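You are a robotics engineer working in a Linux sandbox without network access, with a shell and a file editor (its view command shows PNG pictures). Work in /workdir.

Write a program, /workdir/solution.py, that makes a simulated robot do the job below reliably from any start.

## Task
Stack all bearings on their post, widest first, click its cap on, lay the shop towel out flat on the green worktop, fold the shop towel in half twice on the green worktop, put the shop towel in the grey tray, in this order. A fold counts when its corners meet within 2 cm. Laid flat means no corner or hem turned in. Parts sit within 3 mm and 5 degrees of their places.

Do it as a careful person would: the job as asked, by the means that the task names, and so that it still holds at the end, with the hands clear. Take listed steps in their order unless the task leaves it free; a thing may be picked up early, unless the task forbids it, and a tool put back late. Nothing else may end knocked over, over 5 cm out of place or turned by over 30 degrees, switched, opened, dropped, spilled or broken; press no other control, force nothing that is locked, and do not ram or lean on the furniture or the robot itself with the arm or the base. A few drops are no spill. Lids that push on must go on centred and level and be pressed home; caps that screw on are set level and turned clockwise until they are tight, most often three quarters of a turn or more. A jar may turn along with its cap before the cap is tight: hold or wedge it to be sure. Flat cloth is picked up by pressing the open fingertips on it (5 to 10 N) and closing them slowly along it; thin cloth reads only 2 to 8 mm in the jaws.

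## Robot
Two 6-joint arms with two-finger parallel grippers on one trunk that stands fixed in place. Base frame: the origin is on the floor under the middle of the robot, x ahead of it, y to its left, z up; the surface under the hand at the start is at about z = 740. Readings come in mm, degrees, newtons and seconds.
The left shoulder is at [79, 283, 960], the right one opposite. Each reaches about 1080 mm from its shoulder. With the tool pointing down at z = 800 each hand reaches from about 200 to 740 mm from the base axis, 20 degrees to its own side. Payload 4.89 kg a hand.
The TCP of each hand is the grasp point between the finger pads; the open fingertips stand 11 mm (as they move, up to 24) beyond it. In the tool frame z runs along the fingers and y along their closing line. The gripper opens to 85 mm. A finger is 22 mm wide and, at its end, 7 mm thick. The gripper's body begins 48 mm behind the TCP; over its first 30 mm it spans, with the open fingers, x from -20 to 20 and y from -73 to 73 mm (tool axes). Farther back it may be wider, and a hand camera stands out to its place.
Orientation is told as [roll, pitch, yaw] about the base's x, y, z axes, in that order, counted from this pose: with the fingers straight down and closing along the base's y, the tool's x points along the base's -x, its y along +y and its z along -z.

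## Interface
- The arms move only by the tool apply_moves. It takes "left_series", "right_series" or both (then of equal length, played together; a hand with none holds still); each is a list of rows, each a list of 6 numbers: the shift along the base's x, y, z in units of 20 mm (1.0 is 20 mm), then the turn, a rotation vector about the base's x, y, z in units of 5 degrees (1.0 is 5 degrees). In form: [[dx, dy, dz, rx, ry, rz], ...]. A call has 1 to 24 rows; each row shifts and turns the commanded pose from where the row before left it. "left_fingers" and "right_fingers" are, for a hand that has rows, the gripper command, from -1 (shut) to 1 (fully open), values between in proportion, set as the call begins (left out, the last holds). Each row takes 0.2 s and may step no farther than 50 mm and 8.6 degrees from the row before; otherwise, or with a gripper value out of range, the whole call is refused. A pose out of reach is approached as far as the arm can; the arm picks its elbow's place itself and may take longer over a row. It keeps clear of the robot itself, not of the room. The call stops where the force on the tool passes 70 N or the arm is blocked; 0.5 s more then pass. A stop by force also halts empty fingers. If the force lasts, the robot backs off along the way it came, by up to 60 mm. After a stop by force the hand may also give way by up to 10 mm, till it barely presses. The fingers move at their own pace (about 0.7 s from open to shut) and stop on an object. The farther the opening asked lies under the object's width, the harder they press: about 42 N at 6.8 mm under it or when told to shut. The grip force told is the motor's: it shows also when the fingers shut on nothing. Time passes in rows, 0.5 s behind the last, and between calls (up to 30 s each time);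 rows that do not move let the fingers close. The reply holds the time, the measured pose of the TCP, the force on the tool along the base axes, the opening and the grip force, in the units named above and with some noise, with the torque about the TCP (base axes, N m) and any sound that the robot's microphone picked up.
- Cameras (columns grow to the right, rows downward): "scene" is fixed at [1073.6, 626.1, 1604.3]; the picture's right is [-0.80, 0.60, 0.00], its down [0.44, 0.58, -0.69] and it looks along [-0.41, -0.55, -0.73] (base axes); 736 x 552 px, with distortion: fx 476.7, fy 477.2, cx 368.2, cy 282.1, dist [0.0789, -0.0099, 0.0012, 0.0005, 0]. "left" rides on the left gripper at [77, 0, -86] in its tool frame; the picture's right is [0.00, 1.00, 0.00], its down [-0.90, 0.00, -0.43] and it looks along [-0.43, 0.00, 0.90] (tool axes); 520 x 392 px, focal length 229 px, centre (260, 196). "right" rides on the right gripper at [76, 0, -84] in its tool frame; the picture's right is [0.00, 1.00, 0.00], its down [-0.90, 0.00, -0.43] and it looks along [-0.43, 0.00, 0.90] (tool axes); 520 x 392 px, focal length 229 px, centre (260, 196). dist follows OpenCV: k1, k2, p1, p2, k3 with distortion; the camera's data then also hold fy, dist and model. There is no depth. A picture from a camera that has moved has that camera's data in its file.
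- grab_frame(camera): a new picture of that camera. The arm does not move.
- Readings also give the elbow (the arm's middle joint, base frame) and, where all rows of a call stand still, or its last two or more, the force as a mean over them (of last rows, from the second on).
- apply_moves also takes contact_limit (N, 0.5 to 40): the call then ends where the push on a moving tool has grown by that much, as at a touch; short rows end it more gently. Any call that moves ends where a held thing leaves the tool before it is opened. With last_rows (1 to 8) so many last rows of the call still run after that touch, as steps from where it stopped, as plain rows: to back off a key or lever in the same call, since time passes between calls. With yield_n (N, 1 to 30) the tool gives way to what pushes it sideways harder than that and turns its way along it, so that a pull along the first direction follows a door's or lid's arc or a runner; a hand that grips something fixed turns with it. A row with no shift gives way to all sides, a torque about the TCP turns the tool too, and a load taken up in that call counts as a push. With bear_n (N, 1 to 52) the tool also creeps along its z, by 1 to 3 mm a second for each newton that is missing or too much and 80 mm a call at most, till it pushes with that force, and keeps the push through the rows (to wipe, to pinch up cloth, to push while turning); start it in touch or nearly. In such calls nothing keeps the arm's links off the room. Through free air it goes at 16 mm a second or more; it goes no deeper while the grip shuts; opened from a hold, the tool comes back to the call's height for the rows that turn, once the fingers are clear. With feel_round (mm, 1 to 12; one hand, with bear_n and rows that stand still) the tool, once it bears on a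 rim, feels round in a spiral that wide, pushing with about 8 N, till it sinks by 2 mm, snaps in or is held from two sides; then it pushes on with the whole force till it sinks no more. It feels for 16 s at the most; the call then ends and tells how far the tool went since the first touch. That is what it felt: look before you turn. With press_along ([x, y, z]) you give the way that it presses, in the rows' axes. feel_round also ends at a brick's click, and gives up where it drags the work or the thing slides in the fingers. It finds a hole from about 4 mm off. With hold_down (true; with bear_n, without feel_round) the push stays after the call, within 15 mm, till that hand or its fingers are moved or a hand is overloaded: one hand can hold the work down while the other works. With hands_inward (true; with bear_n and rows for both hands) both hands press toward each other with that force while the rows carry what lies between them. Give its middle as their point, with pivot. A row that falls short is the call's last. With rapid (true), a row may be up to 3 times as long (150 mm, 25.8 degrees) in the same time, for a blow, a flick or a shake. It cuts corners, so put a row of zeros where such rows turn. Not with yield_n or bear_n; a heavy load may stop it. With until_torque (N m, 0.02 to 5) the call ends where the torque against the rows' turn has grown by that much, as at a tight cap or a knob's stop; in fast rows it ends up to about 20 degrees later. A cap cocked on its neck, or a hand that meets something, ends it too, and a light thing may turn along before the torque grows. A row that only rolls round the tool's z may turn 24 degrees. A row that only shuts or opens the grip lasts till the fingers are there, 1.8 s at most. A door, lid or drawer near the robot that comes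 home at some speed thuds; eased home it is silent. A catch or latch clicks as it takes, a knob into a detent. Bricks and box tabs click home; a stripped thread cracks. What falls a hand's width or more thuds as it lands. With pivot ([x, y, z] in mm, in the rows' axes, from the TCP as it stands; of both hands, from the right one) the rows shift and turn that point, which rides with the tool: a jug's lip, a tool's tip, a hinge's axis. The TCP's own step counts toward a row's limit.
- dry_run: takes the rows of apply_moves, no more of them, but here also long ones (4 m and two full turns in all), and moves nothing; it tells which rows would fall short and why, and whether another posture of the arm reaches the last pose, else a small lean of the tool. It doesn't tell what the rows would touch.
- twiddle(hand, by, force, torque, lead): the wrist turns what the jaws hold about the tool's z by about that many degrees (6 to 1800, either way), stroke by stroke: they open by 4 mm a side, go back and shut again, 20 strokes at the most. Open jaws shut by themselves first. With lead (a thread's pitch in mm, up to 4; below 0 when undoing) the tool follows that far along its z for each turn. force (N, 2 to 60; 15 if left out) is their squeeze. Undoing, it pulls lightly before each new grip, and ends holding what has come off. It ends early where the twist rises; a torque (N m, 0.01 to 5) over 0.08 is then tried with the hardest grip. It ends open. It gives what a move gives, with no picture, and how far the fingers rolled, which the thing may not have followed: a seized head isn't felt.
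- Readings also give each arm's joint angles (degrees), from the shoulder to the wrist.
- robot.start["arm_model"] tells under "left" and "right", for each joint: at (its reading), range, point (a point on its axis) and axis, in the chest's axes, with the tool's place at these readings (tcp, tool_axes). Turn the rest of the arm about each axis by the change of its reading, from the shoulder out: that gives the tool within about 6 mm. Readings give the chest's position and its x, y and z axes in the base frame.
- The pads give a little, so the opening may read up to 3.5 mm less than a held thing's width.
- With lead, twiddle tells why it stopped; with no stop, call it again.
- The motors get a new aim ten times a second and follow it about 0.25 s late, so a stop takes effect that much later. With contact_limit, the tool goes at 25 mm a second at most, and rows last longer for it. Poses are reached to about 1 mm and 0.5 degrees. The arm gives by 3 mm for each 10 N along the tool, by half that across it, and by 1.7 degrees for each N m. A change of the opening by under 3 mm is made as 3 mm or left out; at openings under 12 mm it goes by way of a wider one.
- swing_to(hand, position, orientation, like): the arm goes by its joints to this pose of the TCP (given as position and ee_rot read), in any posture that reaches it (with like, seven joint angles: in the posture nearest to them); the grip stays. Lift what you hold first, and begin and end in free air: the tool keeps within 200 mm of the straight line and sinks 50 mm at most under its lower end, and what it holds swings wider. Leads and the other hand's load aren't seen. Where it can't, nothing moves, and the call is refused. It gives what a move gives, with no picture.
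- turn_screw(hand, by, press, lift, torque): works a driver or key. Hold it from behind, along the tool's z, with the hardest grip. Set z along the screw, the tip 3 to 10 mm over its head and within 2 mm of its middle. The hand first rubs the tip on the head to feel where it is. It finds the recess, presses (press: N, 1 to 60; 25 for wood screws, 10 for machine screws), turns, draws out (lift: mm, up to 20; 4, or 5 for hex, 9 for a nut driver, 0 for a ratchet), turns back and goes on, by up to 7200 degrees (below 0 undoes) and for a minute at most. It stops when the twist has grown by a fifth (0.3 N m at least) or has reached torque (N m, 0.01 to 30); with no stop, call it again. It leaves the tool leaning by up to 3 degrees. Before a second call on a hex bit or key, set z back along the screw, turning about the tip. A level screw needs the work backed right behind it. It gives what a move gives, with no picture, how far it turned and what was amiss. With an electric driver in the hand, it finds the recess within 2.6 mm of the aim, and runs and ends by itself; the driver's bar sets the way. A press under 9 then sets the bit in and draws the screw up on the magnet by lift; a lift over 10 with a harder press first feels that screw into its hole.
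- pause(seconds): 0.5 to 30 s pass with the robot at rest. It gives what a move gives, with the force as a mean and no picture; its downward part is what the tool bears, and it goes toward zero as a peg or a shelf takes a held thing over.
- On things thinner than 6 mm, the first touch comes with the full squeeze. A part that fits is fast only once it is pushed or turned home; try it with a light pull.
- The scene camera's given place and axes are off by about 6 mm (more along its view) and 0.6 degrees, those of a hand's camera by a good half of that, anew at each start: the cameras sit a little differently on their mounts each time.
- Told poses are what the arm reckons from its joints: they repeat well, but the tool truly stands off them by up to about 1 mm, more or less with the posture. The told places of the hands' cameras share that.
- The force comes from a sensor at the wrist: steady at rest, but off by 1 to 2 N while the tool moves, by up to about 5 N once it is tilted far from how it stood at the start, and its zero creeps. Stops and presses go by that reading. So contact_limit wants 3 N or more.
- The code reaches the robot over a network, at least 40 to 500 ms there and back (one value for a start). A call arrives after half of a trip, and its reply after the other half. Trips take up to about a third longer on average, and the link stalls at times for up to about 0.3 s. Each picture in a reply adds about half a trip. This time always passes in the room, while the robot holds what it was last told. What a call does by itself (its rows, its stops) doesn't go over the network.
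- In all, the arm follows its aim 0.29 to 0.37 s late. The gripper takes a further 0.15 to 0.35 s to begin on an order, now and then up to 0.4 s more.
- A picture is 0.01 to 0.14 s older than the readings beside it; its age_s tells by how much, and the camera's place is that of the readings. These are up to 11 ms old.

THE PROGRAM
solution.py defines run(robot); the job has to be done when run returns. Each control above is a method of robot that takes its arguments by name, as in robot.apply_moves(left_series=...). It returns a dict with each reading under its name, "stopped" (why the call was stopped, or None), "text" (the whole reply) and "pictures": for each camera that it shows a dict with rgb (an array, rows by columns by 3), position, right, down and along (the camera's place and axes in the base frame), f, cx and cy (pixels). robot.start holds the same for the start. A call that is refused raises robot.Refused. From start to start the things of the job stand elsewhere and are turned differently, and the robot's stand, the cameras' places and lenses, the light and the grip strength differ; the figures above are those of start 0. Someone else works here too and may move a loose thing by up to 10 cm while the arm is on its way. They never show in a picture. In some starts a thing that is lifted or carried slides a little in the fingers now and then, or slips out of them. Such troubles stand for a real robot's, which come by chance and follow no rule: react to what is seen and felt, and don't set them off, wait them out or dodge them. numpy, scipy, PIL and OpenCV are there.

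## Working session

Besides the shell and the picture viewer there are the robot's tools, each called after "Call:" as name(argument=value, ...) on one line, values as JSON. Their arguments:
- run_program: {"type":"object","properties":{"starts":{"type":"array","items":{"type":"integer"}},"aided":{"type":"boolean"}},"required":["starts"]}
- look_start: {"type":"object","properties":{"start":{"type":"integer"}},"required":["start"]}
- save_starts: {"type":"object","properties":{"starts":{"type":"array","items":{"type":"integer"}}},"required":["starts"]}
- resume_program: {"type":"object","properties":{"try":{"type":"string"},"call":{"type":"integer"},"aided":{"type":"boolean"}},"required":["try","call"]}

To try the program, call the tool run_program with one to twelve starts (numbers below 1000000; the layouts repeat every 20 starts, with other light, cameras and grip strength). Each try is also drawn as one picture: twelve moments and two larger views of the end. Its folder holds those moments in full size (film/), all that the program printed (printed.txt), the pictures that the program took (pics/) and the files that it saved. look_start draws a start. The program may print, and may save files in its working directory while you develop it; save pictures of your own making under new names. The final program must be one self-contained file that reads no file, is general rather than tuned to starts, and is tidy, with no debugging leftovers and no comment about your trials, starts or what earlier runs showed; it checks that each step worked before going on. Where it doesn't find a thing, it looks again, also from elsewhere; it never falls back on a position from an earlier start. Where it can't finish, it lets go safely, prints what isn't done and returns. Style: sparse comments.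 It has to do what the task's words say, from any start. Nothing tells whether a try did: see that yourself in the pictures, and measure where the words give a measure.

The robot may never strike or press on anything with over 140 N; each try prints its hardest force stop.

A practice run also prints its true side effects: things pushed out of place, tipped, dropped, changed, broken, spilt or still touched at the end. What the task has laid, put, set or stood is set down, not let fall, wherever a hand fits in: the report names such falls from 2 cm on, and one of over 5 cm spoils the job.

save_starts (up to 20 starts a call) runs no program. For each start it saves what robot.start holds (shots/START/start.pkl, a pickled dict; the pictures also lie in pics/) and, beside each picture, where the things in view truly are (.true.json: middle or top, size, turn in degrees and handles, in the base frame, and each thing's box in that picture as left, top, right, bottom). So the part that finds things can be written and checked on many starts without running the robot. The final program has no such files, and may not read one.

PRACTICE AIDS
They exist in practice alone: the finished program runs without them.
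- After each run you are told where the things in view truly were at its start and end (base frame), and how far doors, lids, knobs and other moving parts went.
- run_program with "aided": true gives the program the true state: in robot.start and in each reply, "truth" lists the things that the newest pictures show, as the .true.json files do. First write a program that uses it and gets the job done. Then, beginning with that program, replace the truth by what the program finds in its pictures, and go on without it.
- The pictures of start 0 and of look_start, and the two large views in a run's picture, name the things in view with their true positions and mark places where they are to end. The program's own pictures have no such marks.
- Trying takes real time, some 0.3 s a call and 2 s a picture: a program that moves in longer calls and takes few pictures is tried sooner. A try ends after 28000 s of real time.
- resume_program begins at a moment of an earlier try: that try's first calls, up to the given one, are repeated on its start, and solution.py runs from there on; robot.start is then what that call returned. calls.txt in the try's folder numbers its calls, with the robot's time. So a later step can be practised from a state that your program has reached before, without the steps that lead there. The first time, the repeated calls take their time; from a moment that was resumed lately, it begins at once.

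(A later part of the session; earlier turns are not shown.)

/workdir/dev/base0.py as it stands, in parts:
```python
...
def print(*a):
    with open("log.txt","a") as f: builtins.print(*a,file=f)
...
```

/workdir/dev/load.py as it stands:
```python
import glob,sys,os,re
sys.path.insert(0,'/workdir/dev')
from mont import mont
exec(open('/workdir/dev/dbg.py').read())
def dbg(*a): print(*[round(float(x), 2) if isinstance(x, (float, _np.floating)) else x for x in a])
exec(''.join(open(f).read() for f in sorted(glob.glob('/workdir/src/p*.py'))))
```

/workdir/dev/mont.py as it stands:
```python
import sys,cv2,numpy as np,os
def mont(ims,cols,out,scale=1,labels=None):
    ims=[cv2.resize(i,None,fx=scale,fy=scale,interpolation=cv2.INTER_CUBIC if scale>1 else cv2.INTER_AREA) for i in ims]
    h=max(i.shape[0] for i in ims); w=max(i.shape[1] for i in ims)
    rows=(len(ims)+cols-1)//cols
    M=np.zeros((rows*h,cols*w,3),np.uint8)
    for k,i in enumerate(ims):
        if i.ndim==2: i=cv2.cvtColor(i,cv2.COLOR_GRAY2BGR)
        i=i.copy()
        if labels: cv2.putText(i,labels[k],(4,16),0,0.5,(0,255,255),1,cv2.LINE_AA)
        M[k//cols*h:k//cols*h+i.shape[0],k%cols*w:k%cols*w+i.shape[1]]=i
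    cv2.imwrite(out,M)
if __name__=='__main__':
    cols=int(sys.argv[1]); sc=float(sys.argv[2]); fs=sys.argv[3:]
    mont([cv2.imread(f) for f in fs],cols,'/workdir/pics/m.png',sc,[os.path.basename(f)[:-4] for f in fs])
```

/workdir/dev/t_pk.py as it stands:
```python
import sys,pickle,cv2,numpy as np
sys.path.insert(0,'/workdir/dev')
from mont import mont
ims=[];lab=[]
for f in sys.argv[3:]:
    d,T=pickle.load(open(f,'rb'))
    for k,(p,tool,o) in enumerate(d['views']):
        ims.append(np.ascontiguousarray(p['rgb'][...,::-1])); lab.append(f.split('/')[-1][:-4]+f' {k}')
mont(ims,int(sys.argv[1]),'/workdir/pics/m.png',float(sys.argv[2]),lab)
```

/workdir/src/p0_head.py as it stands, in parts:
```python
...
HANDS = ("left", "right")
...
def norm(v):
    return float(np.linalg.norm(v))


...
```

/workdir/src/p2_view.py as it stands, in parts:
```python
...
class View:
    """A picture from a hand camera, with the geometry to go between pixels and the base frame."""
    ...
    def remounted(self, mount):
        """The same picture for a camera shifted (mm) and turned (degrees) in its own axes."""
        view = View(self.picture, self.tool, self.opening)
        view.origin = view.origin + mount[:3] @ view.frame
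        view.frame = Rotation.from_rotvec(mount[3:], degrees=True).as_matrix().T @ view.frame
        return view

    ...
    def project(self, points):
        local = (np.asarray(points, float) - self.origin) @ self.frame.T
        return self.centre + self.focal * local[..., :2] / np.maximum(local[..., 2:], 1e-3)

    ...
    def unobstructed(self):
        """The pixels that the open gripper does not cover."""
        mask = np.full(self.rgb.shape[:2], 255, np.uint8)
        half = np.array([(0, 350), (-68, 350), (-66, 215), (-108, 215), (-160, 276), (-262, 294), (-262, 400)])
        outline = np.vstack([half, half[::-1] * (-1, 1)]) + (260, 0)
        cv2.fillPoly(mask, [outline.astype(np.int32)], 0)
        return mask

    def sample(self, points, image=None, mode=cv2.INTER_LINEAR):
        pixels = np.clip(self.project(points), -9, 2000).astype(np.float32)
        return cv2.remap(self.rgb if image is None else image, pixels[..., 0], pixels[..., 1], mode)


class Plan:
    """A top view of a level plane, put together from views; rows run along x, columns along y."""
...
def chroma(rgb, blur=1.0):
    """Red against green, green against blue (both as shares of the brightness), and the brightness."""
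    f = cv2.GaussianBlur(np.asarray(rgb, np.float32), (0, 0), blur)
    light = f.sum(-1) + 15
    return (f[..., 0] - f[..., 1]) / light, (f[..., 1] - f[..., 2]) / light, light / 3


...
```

```bash
cd /workdir; cut -c1-260 runs/016_start0/log.txt | grep -v "^      mv" | head -70; grep -n -B12 -A3 "seat expected" runs/016_start9/log.txt | head -40 | cut -c1-250
```

```text
1798197327.52
side [523.   83.6 859.6   0.  -38.   90. ] True
white [726.  240.  755.5] 0 pose [729.7 240.  773.6   0.   33.    0. ] 12.06 195.01
   seat expected 757.0 got 762.67 False [0.4 1.3 2.4] 0.0], [0.0, 1.0, 0.0], [0.0, 0.0, 1.0]]
stopped in row 9 (left hand): the force on the tool changed by as much as was asked; the commanded pose now lies on the row's line, as far along as the tool got
   true {'name': 'white-sealed bearing', 'centre': [523.0, 140.0, 769.0], 'size': [55.0, 55.0, 13.0], 'yaw': -90.0, 'tilt': 0, 'foot_top_z': [763.0, 776.0]} [523.0, 140.0, 804.0]
black [644.  118.  756.5] 0 pose [648.  118.  774.1   0.   33.    0. ] 16.53 93.01
   seat expected 775.67 got 776.27 False [0.5 1.8 2.3] .0], [0.0, 1.0, 0.0], [0.0, 0.0, 1.0]]
stopped in row 12 (left hand): the force on the tool changed by as much as was asked; the commanded pose now lies on the row's line, as far along as the tool got
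   true {'name': 'black-sealed bearing', 'centre': [523.0, 140.0, 783.0], 'size': [52.0, 52.0, 15.0], 'yaw': -90.0, 'tilt': 0, 'foot_top_z': [776.0, 791.0]} [523.0, 140.0, 804.0]
blue [611. 220. 756.] 0 pose [615.5 220.  774.9   0.   33.    0. ] 17.53 83.27
   seat expected 790.67 got 791.04 False [0.2 1.5 3.2] .0], [0.0, 1.0, 0.0], [0.0, 0.0, 1.0]]
stopped in row 12 (left hand): the force on the tool changed by as much as was asked; the commanded pose now lies on the row's line, as far along as the tool got
   true {'name': 'blue-sealed bearing', 'centre': [523.0, 140.0, 798.0], 'size': [47.0, 47.0, 14.0], 'yaw': -28.0, 'tilt': 0, 'foot_top_z': [791.0, 805.0]} [523.0, 140.0, 804.0]
red [723.  87. 755.] 0 pose [728.1  87.  775.7   0.   33.    0. ] 32.53 177.71
   seat expected 804.67 got 802.6 False [-0.2  1.5  2.8] .0], [0.0, 1.0, 0.0], [0.0, 0.0, 1.0]]
stopped in row 11 (left hand): the force on the tool changed by as much as was asked; the commanded pose now lies on the row's line, as far along as the tool got
   true {'name': 'red-sealed bearing', 'centre': [723.0, 109.0, 755.0], 'size': [40.0, 40.0, 12.0], 'yaw': 44.0, 'tilt': 0, 'foot_top_z': [749.0, 761.0]} [523.0, 140.0, 804.0]
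green [612. 293. 752.] 22 pose [612.  296.1 774.1  -0.   11.  -90. ] 98.27 93.83
   seat expected 816.67 got 816.31 False [-0.3  1.8  2.9] .0], [0.0, 1.0, 0.0], [0.0, 0.0, 1.0]]
stopped in row 10 (left hand): the force on the tool changed by as much as was asked; the commanded pose now lies on the row's line, as far along as the tool got
   true {'name': 'green-sealed bearing', 'centre': [523.0, 140.0, 821.0], 'size': [35.0, 35.0, 11.0], 'yaw': -39.0, 'tilt': 1, 'foot_top_z': [816.0, 827.0]} [523.0, 140.0, 804.0]
orange [736. 170. 754.] 0 pose [741.5 170.  776.4   0.   33.    0. ] 33.12 186.67
   seat expected 827.67 got 827.87 False [-1.   0.4  3. ] .0], [0.0, 1.0, 0.0], [0.0, 0.0, 1.0]]
stopped in row 10 (left hand): the force on the tool changed by as much as was asked; the commanded pose now lies on the row's line, as far along as the tool got
   true {'name': 'orange-sealed bearing', 'centre': [523.0, 140.0, 833.0], 'size': [32.0, 32.0, 10.0], 'yaw': -89.0, 'tilt': 1, 'foot_top_z': [827.0, 838.0]} [523.0, 140.0, 804.0]
brown [676. 180. 753.] 0 pose [681.8 180.  776.8   0.   33.    0. ] 97.77 129.67
   seat expected 837.67 got 845.29 False [0.1 1.4 1.3] ], [0.0, 1.0, 0.0], [0.0001, 0.0, 1.0]]
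stopped in row 6 (left hand): the force on the tool changed by as much as was asked; the commanded pose now lies on the row's line, as far along as the tool got
   true {'name': 'brown-sealed bearing', 'centre': [523.0, 140.0, 842.0], 'size': [26.0, 26.0, 8.0], 'yaw': -90.0, 'tilt': 1, 'foot_top_z': [837.0, 846.0]} [523.0, 140.0, 804.0]
cap {'name': 'keeper cap', 'centre': [478.0, 225.0, 758.0], 'size': [24.0, 24.0, 18.0], 'yaw': 77.0, 'tilt': 0, 'foot_top_z': [749.0, 767.0]}
   cap touch 847.32 clock: 210.2
left_position: [522.4, 139.9, 877.1]
left_ee_rot: [0.1, -0.2, 0.0]
left_ft_force: [-0.1, -0.2, 1.5]
left_wrist_torque: [-0.01, -0.04, 0.0]
left_opening: 23.7
left_finger_force: 42.5
left_joint angles: [16.9, 16.5, 0.0, 112.9, 129.5, 90.2, 16.9]
left_elbow: [173.1, 377.9, 1368.2]
right_position: [501.7, -561.6, 1098.6]
right_ee_rot: [0.4, 8.1, -0.3]
right_ft_force: [0.2, 0.6, 0.4]
right_wrist_torque: [-0.1, 0.0, 0.01]
right_opening: 85.1
right_finger_force: 0.1
right_joint angles: [-32.4, -1.6, 0.0, 96.6, 88.0, 94.0, -31.8]
right_elbow: [54.2, -407.8, 1384.9]
left joints allow a turn about the tool's z of: [190.0, -150.0]
chest position: [0.0, -0.0, 960.0]
chest axes: [[1.0, 0.0, 0.0], [0.0, 1.0, 0.0], [0.0, 0.0, 1.0]]
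stopped in row 12 (left hand): the force on the tool changed by as much as was asked; the commanded pose now lies on the row's line, as far along as the tool got
   cap 10 846.02 finger_force: 0.0
right_joint angles: [-32.4, -1.6, 0.0, 96.6, 88.0, 94.0, -31.8]
right_elbow: [54.2, -407.8, 1384.9]
left joints allow a turn about the tool's z of: [190.0, -150.0]
chest position: [-0.2, -0.0, 960.0]
chest axes: [[1.0, 0.0, 0.0002], [0.0, 1.0, 0.0], [-0.0002, 0.0, 1.0]]
heard: snap
   cap 20 845.82  85.1
right_finger_force: 0.0
right_joint angles: [-32.4, -1.6, 0.0, 96.6, 88.0, 94.0, -31.8]
right_elbow: [54.2, -407.8, 1384.9]
left joints allow a turn about the tool's z of: [190.0, -150.0]
chest position: [-0.4, -0.0, 960.0]
chest axes: [[1.0, 0.0, 0.0005], [0.0, 1.0, 0.0], [-0.0005, 0.0, 1.0]]
   cap 35 842.32 ight_finger_force: 0.2
right_joint angles: [-32.4, -1.6, 0.0, 96.6, 88.0, 94.0, -31.8]
right_elbow: [54.2, -407.8, 1384.9]
left joints allow a turn about the tool's z of: [190.0, -150.0]
7-      mv 13.0 2   |l [687.1 180.6 915.8  -0.2  22.   -0.2] F[ 0.2 -0.5 -0.3] o85.2/0 
8-side [373.   83.6 859.6   0.  -38.   90. ] True
9-white [576.  240.  755.5] 0 pose [579.7 240.  773.6   0.   33.    0. ] 12.06 195.01
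10-      mv 14.6 2 {'l': 85}  |l [579.5 239.3 910.2  -0.4  32.6  -0.3] F[ 0.7 -0.7 -0.1] o85.2/0 
11-      mv 15.9 2 {'l': 68}  |l [580.  239.8 818.2   0.6  33.5   0.7] F[ 0.4 -0.7 -0.1] o68.4/0 
12-      mv 17.4 3   |l [579.6 240.2 773.7  -0.3  32.9  -0.3] F[ 0.5 -0.3 -0.1] o68.4/0 
13-      mv 19.8 2 {'l': 48}  |l [579.6 240.1 774.   -0.2  32.9  -0.3] F[ 0.5 -0.4 -0.1] o54.9/21 
14-      mv 21.1 4   |l [579.7 240.  913.2  -0.1  32.2  -0.2] F[ 0.  -0.5 -0.2] o46.4/0 stopped in row 4 (left hand): the held thing left the tool; the commanded pose is now the measured one
15-      mv 22.4 3   |l [451.7 139.8 909.4   0.3  32.9   0.2] F[ 1.5  0.2 -0.3] o48.8/0 
16-      mv 23.8 2   |l [376.7 141.  894.3  -0.5  33.2  -0.2] F[ 1.2 -0.1 -0.2] o48.8/0 
17-      mv 25.5 4   |l [376.8 139.7 803.1   0.   33.2   0.1] F[0.3 0.1 0. ] o48.8/0 
18-      mv 28.1 11  {'contact_limit': 6} |l [377.4 139.4 786.6   0.   33.1   0.1] F[0.7 0.5 0.9] o48.8/0 stopped in row 9 (left hand): the force on the tool changed by as much as was asked; the commanded pose now li
19:   seat expected 757.0 got 761.97 False [0.7 0.5 0.9] 0.0], [0.0, 1.0, 0.0], [0.0, 0.0, 1.0]]
20-stopped in row 9 (left hand): the force on the tool changed by as much as was asked; the commanded pose now lies on the row's line, as far along as the tool got
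21-      mv 29.4 1 {'l': 67}  |l [377.3 139.3 786.6   0.   33.1  -0.4] F[0.3 0.4 0.4] o67.6/0 
22-      mv 30.7 3   |l [375.7 140.1 909.   -0.2  32.5   0.1] F[ 0.6  0.2 -0.4] o67.6/0 
23-   true {'name': 'white-sealed bearing', 'centre': [577.0, 241.0, 755.0], 'size': [55.0, 55.0, 13.0], 'yaw': -90.0, 'tilt': 0, 'foot_top_z': [749.0, 762.0]} [373.0, 140.0, 804.0]
24-black [462.  104.  756.5] 0 pose [466.  104.  774.1   0.   33.    0. ] 33.43 65.41
25-      mv 32.5 2 {'l': 85}  |l [466.7 103.8 909.8   0.4  33.3   0.3] F[ 1.   0.6 -0.4] o85.2/0 
26-      mv 34.4 2 {'l': 65}  |l [465.5 104.1 819.6   0.1  32.9  -0. ] F[0.3 0.2 0. ] o65.3/0 
27-      mv 35.9 3   |l [466.1 104.1 774.4   0.1  33.   -0. ] F[0.3 0.  0.3] o65.3/0 
28-      mv 38.4 2 {'l': 45}  |l [466.1 104.3 774.6  -0.1  33.   -0.1] F[ 0.1 -0.3 -0.1] o52.0/20 
29-      mv 39.9 4   |l [466.3 104.1 915.3  -0.1  32.9  -0.1] F[ 0.3  0.  -1.9] o52.0/21 
30-      mv 40.8 1   |l [451.9 139.8 909.9  -0.1  32.9  -0.1] F[ 0.3 -0.3 -1.4] o52.0/20 
31-      mv 42.1 2   |l [377.4 139.7 894.2  -0.1  33.1   0. ] F[ 0.3 -0.4 -1.8] o52.0/20 
32-      mv 43.6 3   |l [377.2 140.7 823.5  -0.1  33.1  -0. ] F[ 0.3 -0.1 -1.3] o52.0/21 
33-      mv 46.5 12  {'contact_limit': 6} |l [377.3 139.8 801.2   0.4  33.    0.3] F[ 1.5  0.2 -0.7] o52.0/21 stopped in row 11 (left hand): the force on the tool changed by as much as was asked; the commanded pose now l
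34:   seat expected 774.97 got 776.07 False [ 1.5  0.2 -0.7] .0], [0.0, 1.0, 0.0], [0.0, 0.0, 1.0]]
35-stopped in row 11 (left hand): the force on the tool changed by as much as was asked; the commanded pose now lies on the row's line, as far along as the tool got
36-      mv 47.8 1 {'l': 64}  |l [377.2 139.8 801.2   0.4  33.    0.3] F[ 1.3  0.1 -0.5] o64.4/0 
37-      mv 49.1 3   |l [376.7 139.9 910.3   0.   33.1   0.1] F[ 0.6  0.2 -0.7] o64.4/0 
38-   true {'name': 'black-sealed bearing', 'centre': [373.0, 140.0, 783.0], 'size': [52.0, 52.0, 15.0], 'yaw': 154.0, 'tilt': 0, 'foot_top_z': [776.0, 791.0]} [373.0, 140.0, 804.0]
39-blue [495. 292. 754.] 18 pose [495.  293.5 773.3  -0.   15.  -90. ] 75.0 106.72
40-      mv 51.3 6 {'l': 85}  |l [495.4 293.3 910.   -0.4  14.8 -90.2] F[-0.3 -0.4 -1.1] o85.2/0 
41-      mv 53.2 2 {'l': 60}  |l [494.6 293.6 818.4   0.6  15.2 -89.9] F[ 0.3  0.  -0.9] o60.5/0 
42-      mv 54.7 3   |l [495.1 293.5 773.7  -0.1  15.  -90.1] F[ 0.4 -1.1 -0.1] o60.5/0 
43-      mv 57.0 2 {'l': 40}  |l [495.  293.6 773.8   0.   15.  -90.1] F[ 0.5 -0.9 -0.2] o46.4/21 
44-      mv 58.5 4   |l [494.9 293.5 914.8  -0.1  15.  -90.1] F[ 0.8  0.  -1.6] o46.4/20 
45-      mv 60.6 6   |l [452.1 139.7 910.5   0.1  32.9   0.3] F[ 0.9  0.4 -1.8] o46.4/20 
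46-      mv 61.9 2   |l [377.7 139.9 896.1   0.1  32.8   0.2] F[ 1.   0.9 -1.6] o46.4/21 
```

```bash
cd /workdir; R=runs/016_start0; python3 dev/t_pk.py 3 1.0 $R/board_00.pkl $R/hover_00.pkl $R/down_00.pkl $R/held_00.pkl $R/over_00.pkl $R/mid_00.pkl $R/after_00.pkl $R/hover_04.pkl $R/held_06.pkl $R/side_00.pkl
```

```text
(no output)
```

View /workdir/pics/m.png

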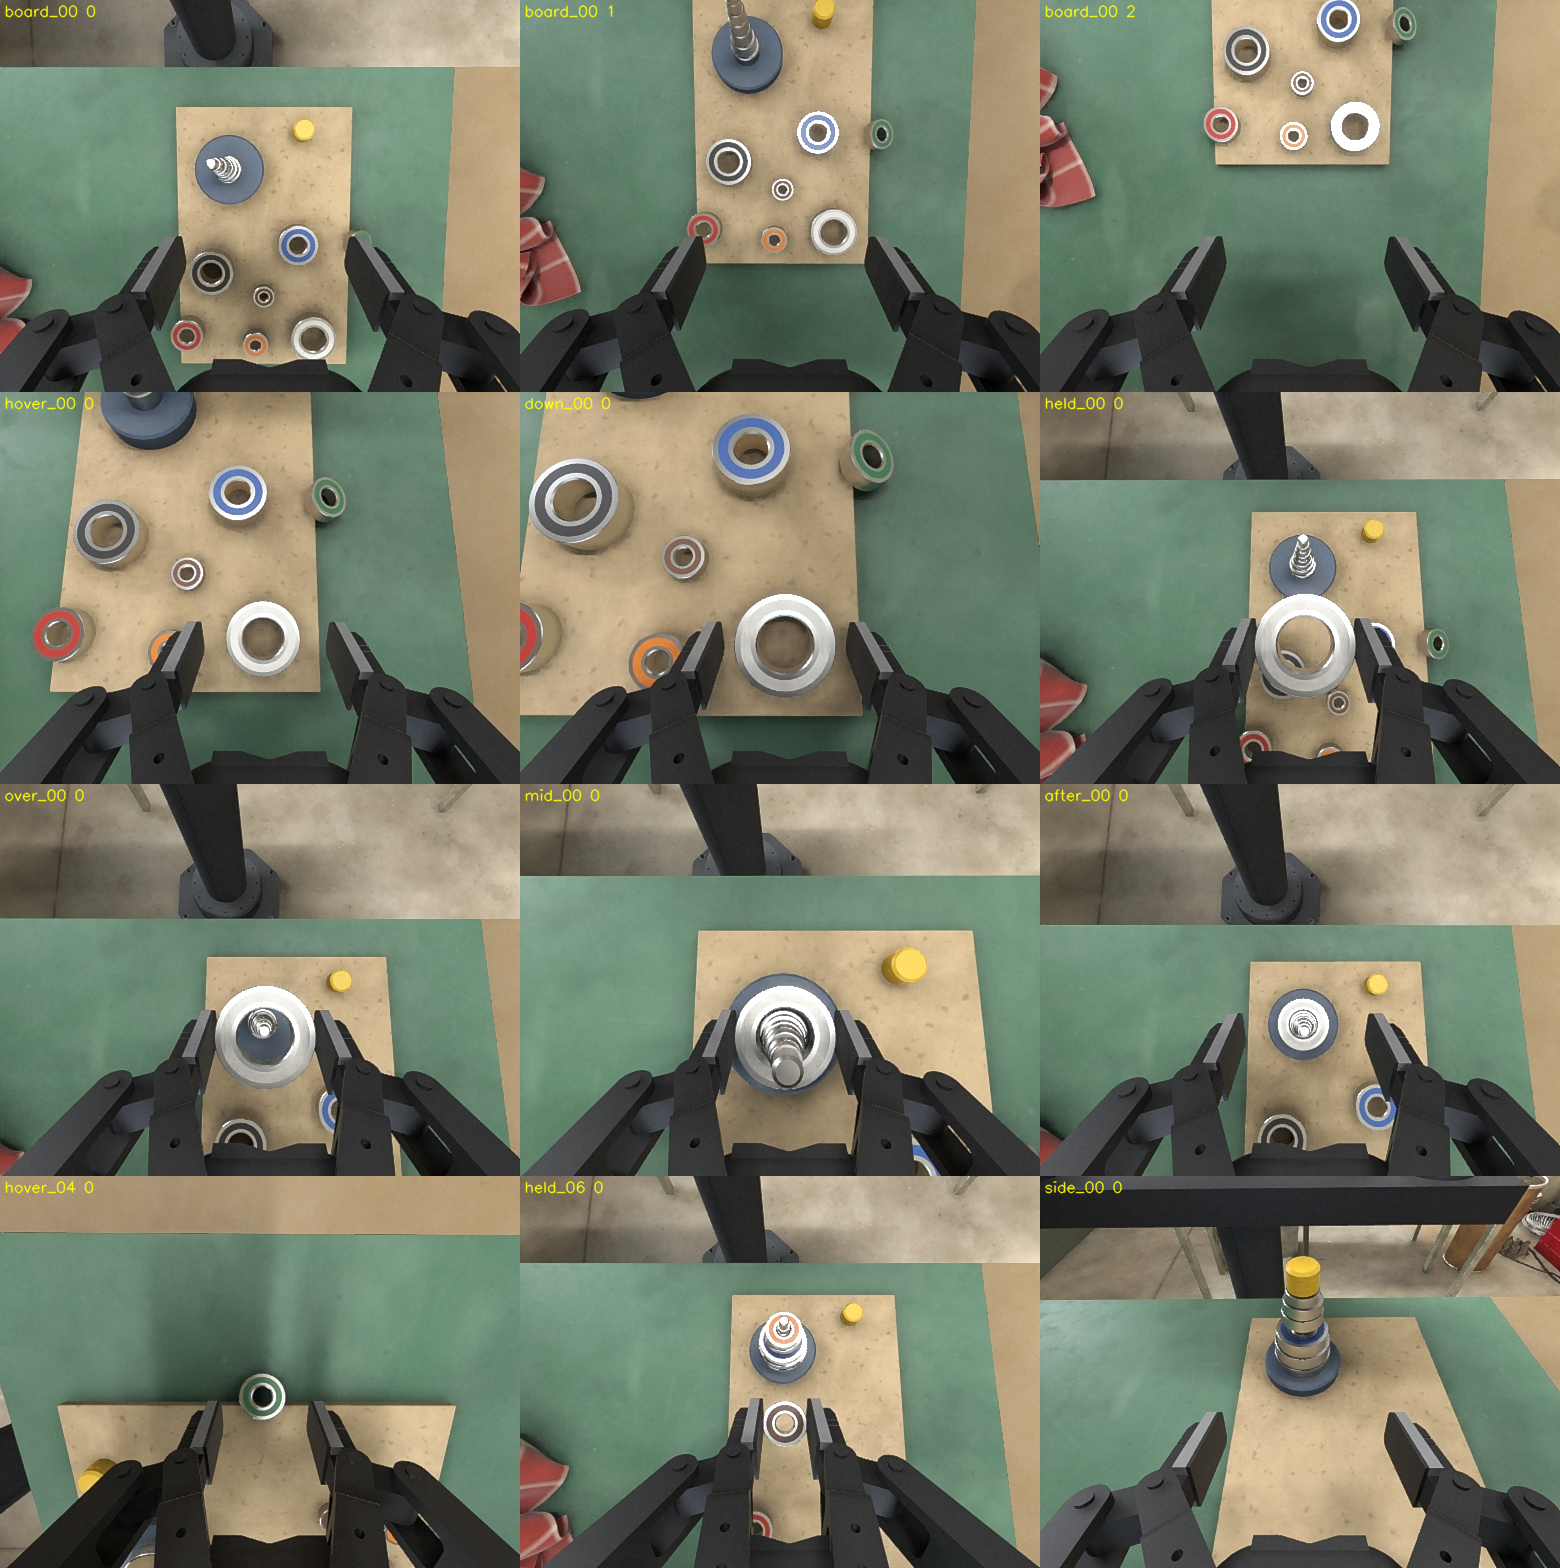

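```bash
cd /workdir; grep -A12 "^red" runs/016_start0/log.txt | cut -c1-220; grep -A9 "^white" runs/016_start0/log.txt | cut -c1-220;  grep -A12 "^brown" runs/016_start0/log.txt | cut -c1-220; grep -E "seat exp|true" runs/016_start9/log.txt | cut -c1-200;  R=runs/016_start0; python3 dev/t_pk.py 3 1.0 $R/high_03.pkl $R/hover_03.pkl $R/down_03.pkl $R/held_03.pkl runs/016_start9/down_00.pkl runs/016_start9/held_00.pkl runs/016_start9/cap_00.pkl
```

```text
red [723.  87. 755.] 0 pose [728.1  87.  775.7   0.   33.    0. ] 32.53 177.71
      mv 95.9 3 {'l': 85}  |l [728.3  86.7 909.8   0.   33.2  -0.1] F[-0.4  1.7  1.6] o85.1/0 
      mv 98.5 2 {'l': 53}  |l [728.2  86.9 821.4  -0.3  32.8   0.2] F[0.  1.9 1.9] o53.3/0 
      mv 100.7 3   |l [728.3  87.1 777.1   0.2  33.3   0. ] F[0.3 1.6 6.7] o53.3/1 
      mv 103.1 2 {'l': 33}  |l [728.6  87.7 777.3   0.6  33.2   0.1] F[0.6 2.5 7. ] o33.7/1 
      mv 104.9 4   |l [727.4  86.4 913.4  -0.4  32.7  -0.1] F[-0.2  2.   1.5] o33.3/0 
      mv 106.4 2   |l [603.1 140.8 911.5   0.   32.9   0.2] F[0.1 1.9 1.8] o33.3/0 
      mv 108.4 2   |l [527.6 139.5 896.9   0.1  33.1  -0.3] F[-0.2  1.9  1.6] o33.3/0 
      mv 110.4 2   |l [528.9 139.4 851.6   0.1  33.2   0.2] F[-0.1  1.7  1.8] o33.3/0 
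      mv 114.3 11  {'contact_limit': 6} |l [527.5 140.  829.3   0.1  33.2   0.1] F[-0.2  1.5  2.8] o33.3/0 stopped in row 11 (left hand): the force on the tool changed by as much as was asked; the commanded pose now l
   seat expected 804.67 got 802.6 False [-0.2  1.5  2.8] .0], [0.0, 1.0, 0.0], [0.0, 0.0, 1.0]]
stopped in row 11 (left hand): the force on the tool changed by as much as was asked; the commanded pose now lies on the row's line, as far along as the tool got
      mv 115.9 1 {'l': 52}  |l [527.5 139.9 829.3   0.1  33.1   0.2] F[-0.1  1.7  2.1] o52.5/0 
white [726.  240.  755.5] 0 pose [729.7 240.  773.6   0.   33.    0. ] 12.06 195.01
      mv 22.1 2 {'l': 85}  |l [729.3 239.7 909.9  -0.1  32.9   0. ] F[0.  2.1 1.5] o85.1/0 
      mv 24.2 2 {'l': 68}  |l [729.8 240.6 818.8   0.3  33.3   0.2] F[0.1 1.8 1.9] o68.5/0 
      mv 27.3 3   |l [730.4 240.  772.9  -0.1  32.7   0. ] F[0.  1.9 2.1] o68.5/0 
      mv 30.4 2 {'l': 48}  |l [730.4 240.  772.9  -0.1  32.7  -0.1] F[0.1 1.7 2. ] o54.8/40 
      mv 32.3 4   |l [729.2 240.  915.1   0.   33.2   0. ] F[-0.1  1.7  0.4] o54.8/41 
      mv 33.9 3   |l [601.4 140.4 909.7  -0.2  33.2  -0.1] F[0.1 2.1 0.7] o54.8/40 
      mv 35.9 2   |l [527.8 139.7 895.2   0.3  32.8   0.2] F[0.4 1.6 0.8] o54.8/41 
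      mv 38.3 4   |l [526.7 140.4 802.5   0.   32.7   0. ] F[-0.3  1.5  0.9] o54.8/41 
      mv 41.5 11  {'contact_limit': 6} |l [527.2 139.9 787.3  -0.2  33.3  -0.1] F[0.4 1.3 2.4] o54.8/41 stopped in row 9 (left hand): the force on the tool changed by as much as was asked; the commanded pose now li
brown [676. 180. 753.] 0 pose [681.8 180.  776.8   0.   33.    0. ] 97.77 129.67
      mv 167.8 3 {'l': 85}  |l [681.6 180.2 909.5   0.2  33.1   0.1] F[-0.8  1.6  1.4] o85.1/0 
      mv 170.5 2 {'l': 39}  |l [681.9 179.9 821.5  -0.2  32.8  -0.1] F[-0.4  1.7  2.1] o39.6/0 
      mv 172.7 3   |l [682.  180.  776.9  -0.2  33.   -0.1] F[-0.4  1.7  2.2] o39.6/0 
      mv 175.9 2 {'l': 19}  |l [681.9 179.9 777.2  -0.2  33.   -0.1] F[-0.1  1.7  2.1] o25.9/33 
      mv 177.7 4   |l [681.3 180.5 914.7   0.1  33.1   0.1] F[0.  2.1 1.5] o25.9/34 
      mv 179.2 2   |l [604.  139.8 913.    0.2  33.1   0.1] F[-0.1  1.7  1.5] o25.9/33 
      mv 181.1 2   |l [529.  139.6 898.   -0.2  32.8  -0.1] F[-0.4  1.5  1.5] o25.9/32 
      mv 182.9 1   |l [528.6 140.3 882.    0.1  33.2   0.1] F[-0.5  2.   1.6] o25.9/33 
      mv 185.1 10  {'contact_limit': 6} |l [529.  139.8 873.1   0.1  33.2   0.1] F[0.1 1.4 1.3] o25.9/33 stopped in row 6 (left hand): the force on the tool changed by as much as was asked; the commanded pose now li
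   seat expected 837.67 got 845.29 False [0.1 1.4 1.3] ], [0.0, 1.0, 0.0], [0.0001, 0.0, 1.0]]
stopped in row 6 (left hand): the force on the tool changed by as much as was asked; the commanded pose now lies on the row's line, as far along as the tool got
      mv 186.7 1 {'l': 38}  |l [528.9 139.8 873.1   0.1  33.2   0.1] F[-0.4  1.6  1.5] o37.7/0 
   seat expected 757.0 got 761.97 False [0.7 0.5 0.9] 0.0], [0.0, 1.0, 0.0], [0.0, 0.0, 1.0]]
   true {'name': 'white-sealed bearing', 'centre': [577.0, 241.0, 755.0], 'size': [55.0, 55.0, 13.0], 'yaw': -90.0, 'tilt': 0, 'foot_top_z': [749.0, 762.0]} [373.0, 140.0, 804.0]
   seat expected 774.97 got 776.07 False [ 1.5  0.2 -0.7] .0], [0.0, 1.0, 0.0], [0.0, 0.0, 1.0]]
   true {'name': 'black-sealed bearing', 'centre': [373.0, 140.0, 783.0], 'size': [52.0, 52.0, 15.0], 'yaw': 154.0, 'tilt': 0, 'foot_top_z': [776.0, 791.0]} [373.0, 140.0, 804.0]
   seat expected 789.97 got 791.34 False [1.3 0.6 0.6] .0], [0.0, 1.0, 0.0], [0.0, 0.0, 1.0]]
   true {'name': 'blue-sealed bearing', 'centre': [373.0, 140.0, 798.0], 'size': [47.0, 47.0, 14.0], 'yaw': -20.0, 'tilt': 0, 'foot_top_z': [791.0, 805.0]} [373.0, 140.0, 804.0]
   seat expected 803.97 got 804.4 False [1.  0.6 0.4] .0], [0.0, 1.0, 0.0], [0.0, 0.0, 1.0]]
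   true {'name': 'red-sealed bearing', 'centre': [373.0, 140.0, 811.0], 'size': [40.0, 40.0, 12.0], 'yaw': 36.0, 'tilt': 0, 'foot_top_z': [805.0, 817.0]} [373.0, 140.0, 804.0]
   seat expected 815.97 got 815.91 False [-0.4 -0.4 -0.5] .0], [0.0, 1.0, 0.0], [0.0, 0.0, 1.0]]
   true {'name': 'green-sealed bearing', 'centre': [373.0, 140.0, 822.0], 'size': [35.0, 35.0, 11.0], 'yaw': -63.0, 'tilt': 0, 'foot_top_z': [817.0, 828.0]} [373.0, 140.0, 804.0]
   seat expected 826.97 got 827.57 False [ 0.8 -0.2  0.3] 0.0], [0.0, 1.0, 0.0], [0.0, 0.0, 1.0]]
   true {'name': 'orange-sealed bearing', 'centre': [373.0, 140.0, 833.0], 'size': [32.0, 32.0, 10.0], 'yaw': -90.0, 'tilt': 0, 'foot_top_z': [828.0, 838.0]} [373.0, 140.0, 804.0]
   seat expected 836.97 got 844.09 False [ 1.6  0.1 -0.7] ], [0.0, 1.0, 0.0], [0.0001, 0.0, 1.0]]
   true {'name': 'brown-sealed bearing', 'centre': [373.0, 140.0, 842.0], 'size': [26.0, 26.0, 8.0], 'yaw': 45.0, 'tilt': 0, 'foot_top_z': [838.0, 846.0]} [373.0, 140.0, 804.0]
```

View /workdir/pics/m.png

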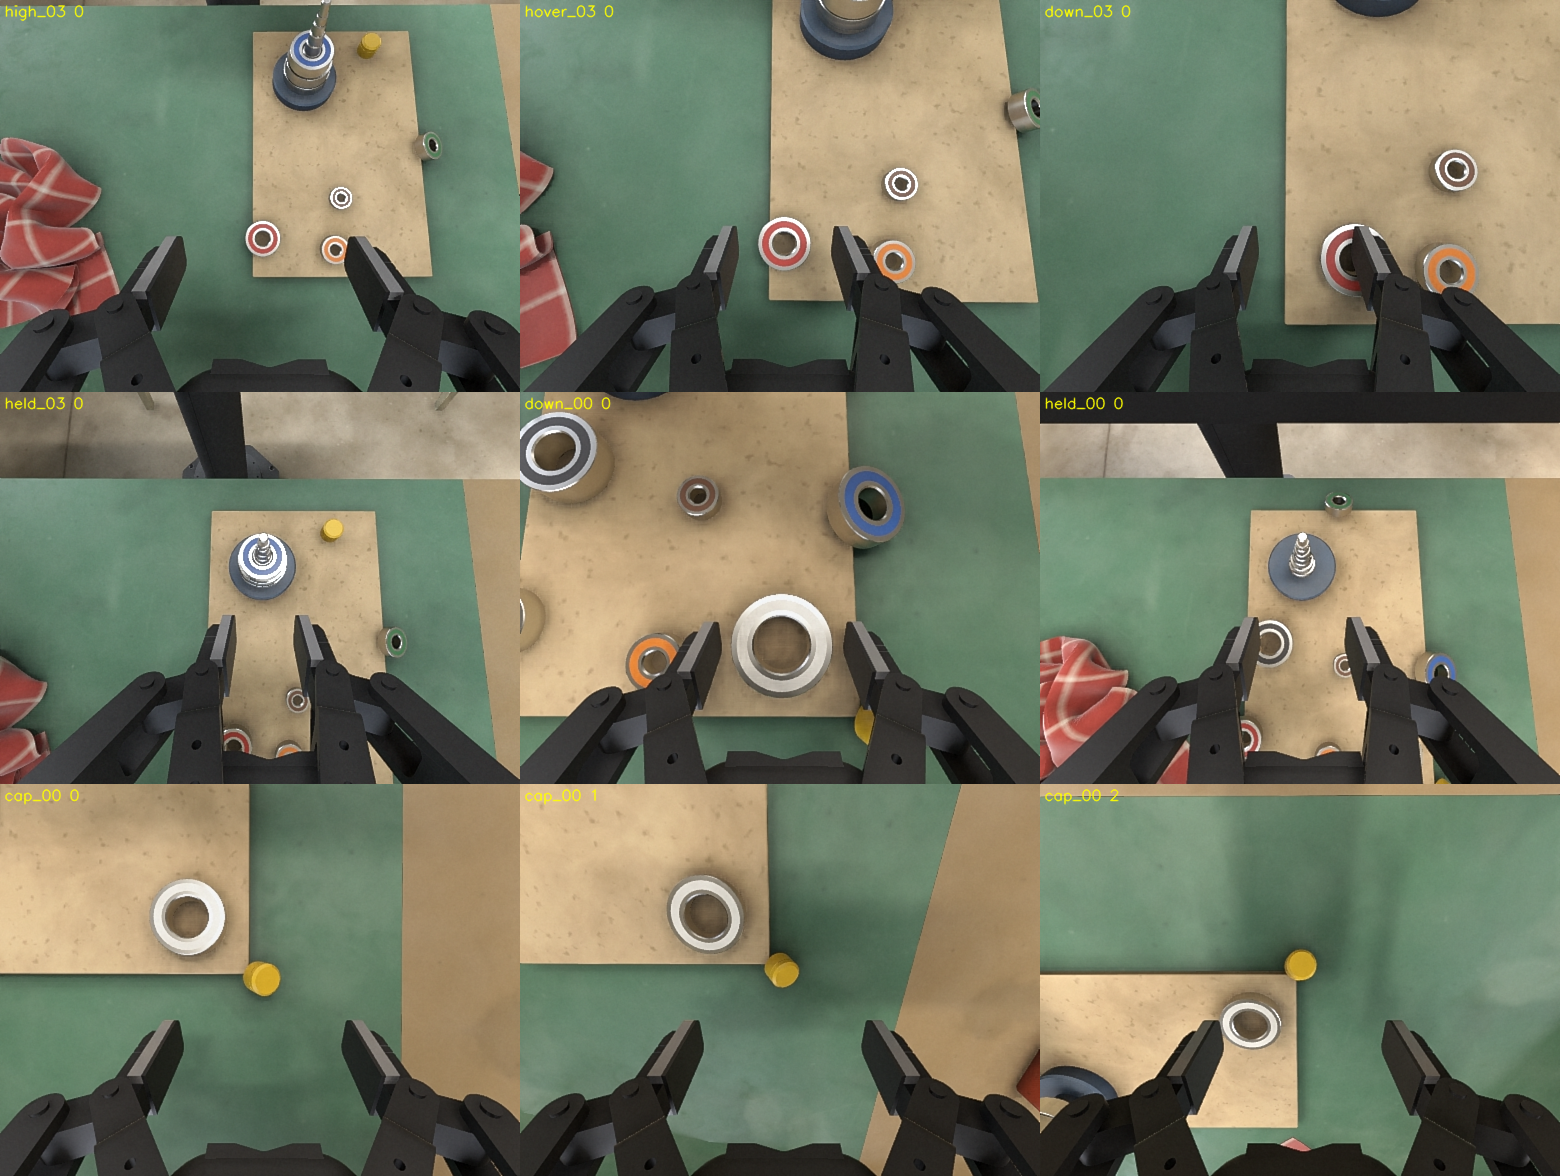

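```bash
cd /workdir
cat > dev/t_ring.py <<'E'
exec(open('/workdir/dev/load.py').read())
import matplotlib; matplotlib.use('Agg'); import matplotlib.pyplot as plt
E
python3 -c "import matplotlib" ; cat > dev/t_ring.py <<'E'
exec(open('/workdir/dev/load.py').read())
def views(f):
    d,T=pickle.load(open(f,'rb')); return [View(*v).remounted(d['mount']['left']) for v in d['views']],T,d
ims=[]
for run in ('016_start0','016_start9'):
  for k in range(7):
    V,T,d=views(f'runs/{run}/down_{k:02d}.pkl'); t=T[d['name']+'-sealed bearing']
    c=np.array(t['centre']); z=749+t['size'][2]
    P=Plan(V,c[:2]-32,c[:2]+32,z,0.25); im=np.clip(P.rgb,0,255).astype('uint8')
    ims.append(im[...,::-1].copy())
    if t['tilt']>3: continue
    th=np.linspace(0,2*np.pi,90,endpoint=False); r=np.arange(2,t['size'][0]/2+3,0.1)
    def prof(xy):
        pts=np.dstack([xy[0]+r[:,None]*np.cos(th),xy[1]+r[:,None]*np.sin(th),np.full((len(r),90),z)])
        return V[0].sample(pts,V[0].rgb.astype('float32'),cv2.INTER_CUBIC).mean(1)
    from scipy.optimize import minimize
    o=minimize(lambda x:-(np.diff(prof(x),axis=0)**2).sum(),c[:2],method='Nelder-Mead',options=dict(initial_simplex=c[:2]+np.array([[0,0],[1,0],[0,1.]])))
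    p=prof(o.x); g=np.linalg.norm(p[4:]-p[:-4],axis=1); pk=np.flatnonzero((g==ndimage.maximum_filter1d(g,7))&(g>8))
    print(d['name'],t['size'],o.x-c[:2],[(round(r[i+2],1),int(g[i])) for i in pk])
mont(ims,7,'pics/m.png',0.9)
E
python3 dev/t_ring.py
```

```text
white [55.0, 55.0, 13.0] [-0.9  0.2] [(np.float64(15.4), 72), (np.float64(16.3), 14), (np.float64(17.8), 12), (np.float64(18.5), 33), (np.float64(23.3), 14), (np.float64(24.1), 37), (np.float64(26.6), 81), (np.float64(27.3), 16)]
black [52.0, 52.0, 15.0] [-0.4  0. ] [(np.float64(12.3), 34), (np.float64(13.2), 86), (np.float64(16.2), 134), (np.float64(17.1), 11), (np.float64(22.0), 123), (np.float64(25.4), 82)]
blue [47.0, 47.0, 14.0] [-0.3  0.1] [(np.float64(10.7), 100), (np.float64(12.9), 9), (np.float64(13.8), 110), (np.float64(19.5), 98), (np.float64(22.9), 88)]
red [40.0, 40.0, 12.0] [-0.8 -0.7] [(np.float64(9.2), 69), (np.float64(10.8), 11), (np.float64(11.6), 42), (np.float64(16.5), 53), (np.float64(18.5), 13), (np.float64(19.5), 51)]
orange [32.0, 32.0, 10.0] [-0.6 -0.1] [(np.float64(6.8), 96), (np.float64(7.7), 9), (np.float64(8.8), 80), (np.float64(13.1), 75), (np.float64(14.6), 9), (np.float64(15.5), 99), (np.float64(16.4), 9)]
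brown [26.0, 26.0, 8.0] [-0.5 -0.2] [(np.float64(5.8), 94), (np.float64(7.3), 141), (np.float64(9.7), 14), (np.float64(10.6), 137), (np.float64(12.6), 112), (np.float64(13.6), 10)]
white [55.0, 55.0, 13.0] [ 0.6 -0.6] [(np.float64(13.6), 21), (np.float64(14.8), 19), (np.float64(16.9), 54), (np.float64(22.9), 27), (np.float64(25.7), 11), (np.float64(28.4), 26)]
black [52.0, 52.0, 15.0] [-0.8 -0.4] [(np.float64(13.3), 71), (np.float64(14.2), 8), (np.float64(16.3), 127), (np.float64(17.3), 9), (np.float64(21.2), 8), (np.float64(22.2), 118), (np.float64(25.6), 81)]
red [40.0, 40.0, 12.0] [-0.8 -0.2] [(np.float64(8.5), 66), (np.float64(9.3), 54), (np.float64(11.8), 87), (np.float64(16.7), 80), (np.float64(19.6), 83)]
orange [32.0, 32.0, 10.0] [-0.7 -0.5] [(np.float64(6.8), 76), (np.float64(8.9), 61), (np.float64(13.2), 61), (np.float64(15.5), 86)]
brown [26.0, 26.0, 8.0] [-0.6 -0.4] [(np.float64(5.9), 92), (np.float64(7.4), 130), (np.float64(8.4), 10), (np.float64(9.7), 11), (np.float64(10.7), 118), (np.float64(12.7), 105), (np.float64(13.7), 9)]Traceback (most recent call last):
  File "<string>", line 1, in <module>
    import matplotlib
ModuleNotFoundError: No module named 'matplotlib'
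```

View /workdir/pics/m.png

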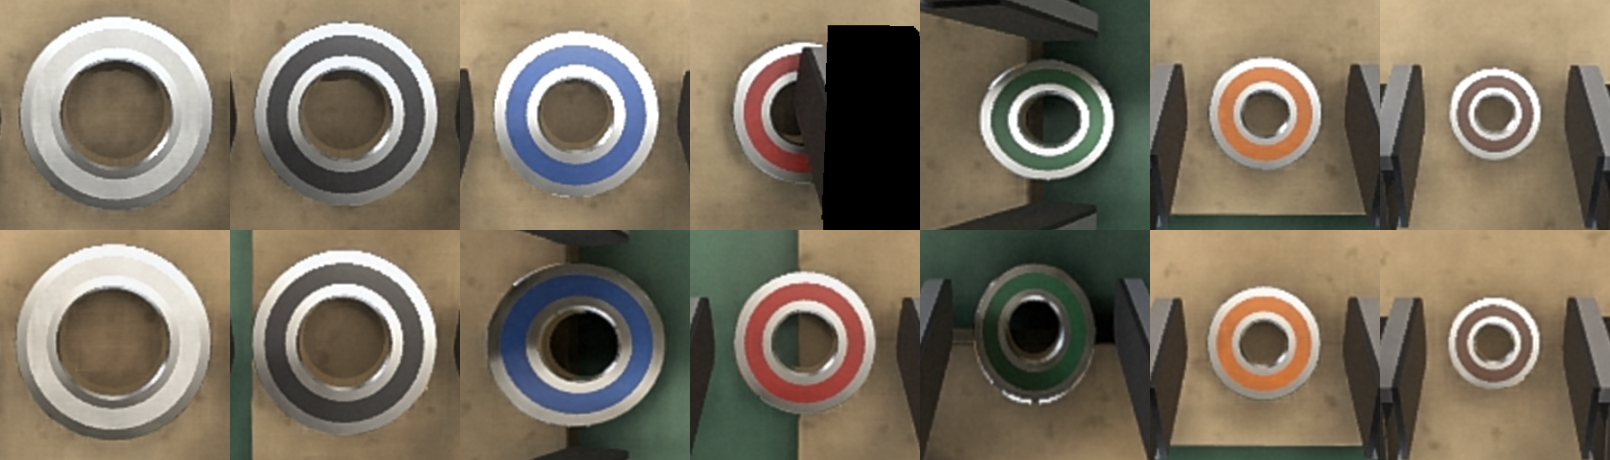

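```bash
cd /workdir; python3 - <<'E'
import json,glob,numpy as np
exec(open('/workdir/dev/load.py').read())
for s in range(20):
    T={}
    for f in glob.glob(f'shots/{s}/pics/*.true.json'):
        t=json.load(open(f))
        for x in (t['things'] if isinstance(t,dict) else t): T[x['name']]=x
    st=pickle.load(open(f'shots/{s}/start.pkl','rb'))
    out=[]
    for hand in HANDS:
        v=View(st['pictures'][hand],np.r_[st[hand+'_position'],st[hand+'_ee_rot']],85)
        r,y,l=chroma(v.rgb,2)
        def at(p):
            u=v.project(np.array(p,float)).round().astype(int)
            if not(0<=u[0]<520 and 0<=u[1]<392) or not v.unobstructed()[u[1],u[0]]: return '-'
            return f'{r[u[1],u[0]]:.2f},{y[u[1],u[0]]:.2f},{l[u[1],u[0]]:.0f}'
        if 'bearing post' not in T: continue
        p=np.array(T['bearing post']['centre']); 
        if hand=='left': out+=['G',at([p[0]-30,p[1]-100,740]),'B',at([p[0]-60,p[1]+30,749]),'P',at([p[0]-10,p[1]+30,763])]
        if hand=='left' and 'keeper cap' in T: out+=['C',at(T['keeper cap']['centre'])]
        if hand=='right':
            out+=['G',at([p[0]-30,p[1]-100,740])]
            if 'grey tray' in T: out+=['T',at(T['grey tray'].get('top',T['grey tray'].get('centre')))]
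            if 'blue t-shirt' in T: out+=['S',at(T['blue t-shirt']['centre'])]
    w=T.get('green worktop',{})
    print(s,w.get('top',[0,0,0])[2],w.get('yaw'),*out)
E
```

```text
0 740.0 -90.0 G -0.08,0.06,114 B 0.04,0.08,146 P -0.05,-0.06,100 C 0.08,0.24,145 G -0.06,0.05,145 T 0.01,0.01,86
1 740.0 -90.0 G - B - P - C - G -0.04,0.06,117 T -
2 740.0 -90.0 G -0.06,0.08,109 B 0.07,0.09,142 P -0.02,-0.03,91 C 0.11,0.26,155 G -0.05,0.06,130 T -
3 740.0 -90.0 G -0.07,0.08,158 B 0.04,0.09,221 P -0.04,-0.03,148 C 0.05,0.23,161 G -0.06,0.06,171 T 0.00,0.03,106
4 740.0 -90.0 G -0.06,0.09,118 B 0.07,0.10,156 P -0.02,-0.02,100 C 0.11,0.26,168 G -0.05,0.08,139 T 0.03,0.04,106
5 740.0 -90.0 G - B - P - C - G - T -
6 740.0 -90.0 G - B - P - C - G - T -
7 740.0 -90.0 G - B - P -0.04,-0.04,138 G -0.06,0.06,170 T 0.02,0.03,161
8 740.0 -90.0 G - B - P -0.03,-0.04,132 C 0.06,0.22,180 G -0.06,0.05,179 T -
9 740.0 -90.0 G -0.07,0.07,125 B - P -0.04,-0.04,109 C 0.09,0.25,157 G - T -
10 740.0 -90.0 G - B - P -0.04,-0.05,123 C - G -0.06,0.05,141 T 0.01,0.01,101
11 0 None G - B - P -0.05,-0.05,94 C - G - T 0.00,0.01,129
12 740.0 -90.0 G -0.07,0.08,107 B 0.07,0.09,139 P -0.03,-0.04,94 C - G - T -
13 740.0 -90.0 G -0.08,0.08,113 B 0.05,0.09,150 P -0.05,-0.03,101 C 0.08,0.25,149 G - T -
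14 740.0 -90.0 G - B 0.06,0.09,154 P -0.04,-0.04,101 C - G - T 0.01,0.03,124
15 740.0 -90.0 G - B - P - C - G -0.05,0.06,166 T -
16 740.0 -90.0 G -0.07,0.09,107 B 0.06,0.10,135 P -0.04,-0.03,100 C 0.10,0.24,150 G -0.05,0.08,122 T -
17 740.0 -90.0 G - B - P - C - G - T -
18 740.0 -90.0
19 740.0 -90.0 G - B - P -0.04,-0.04,118 C 0.08,0.25,160 G -0.06,0.05,184 T 0.00,0.02,108
```

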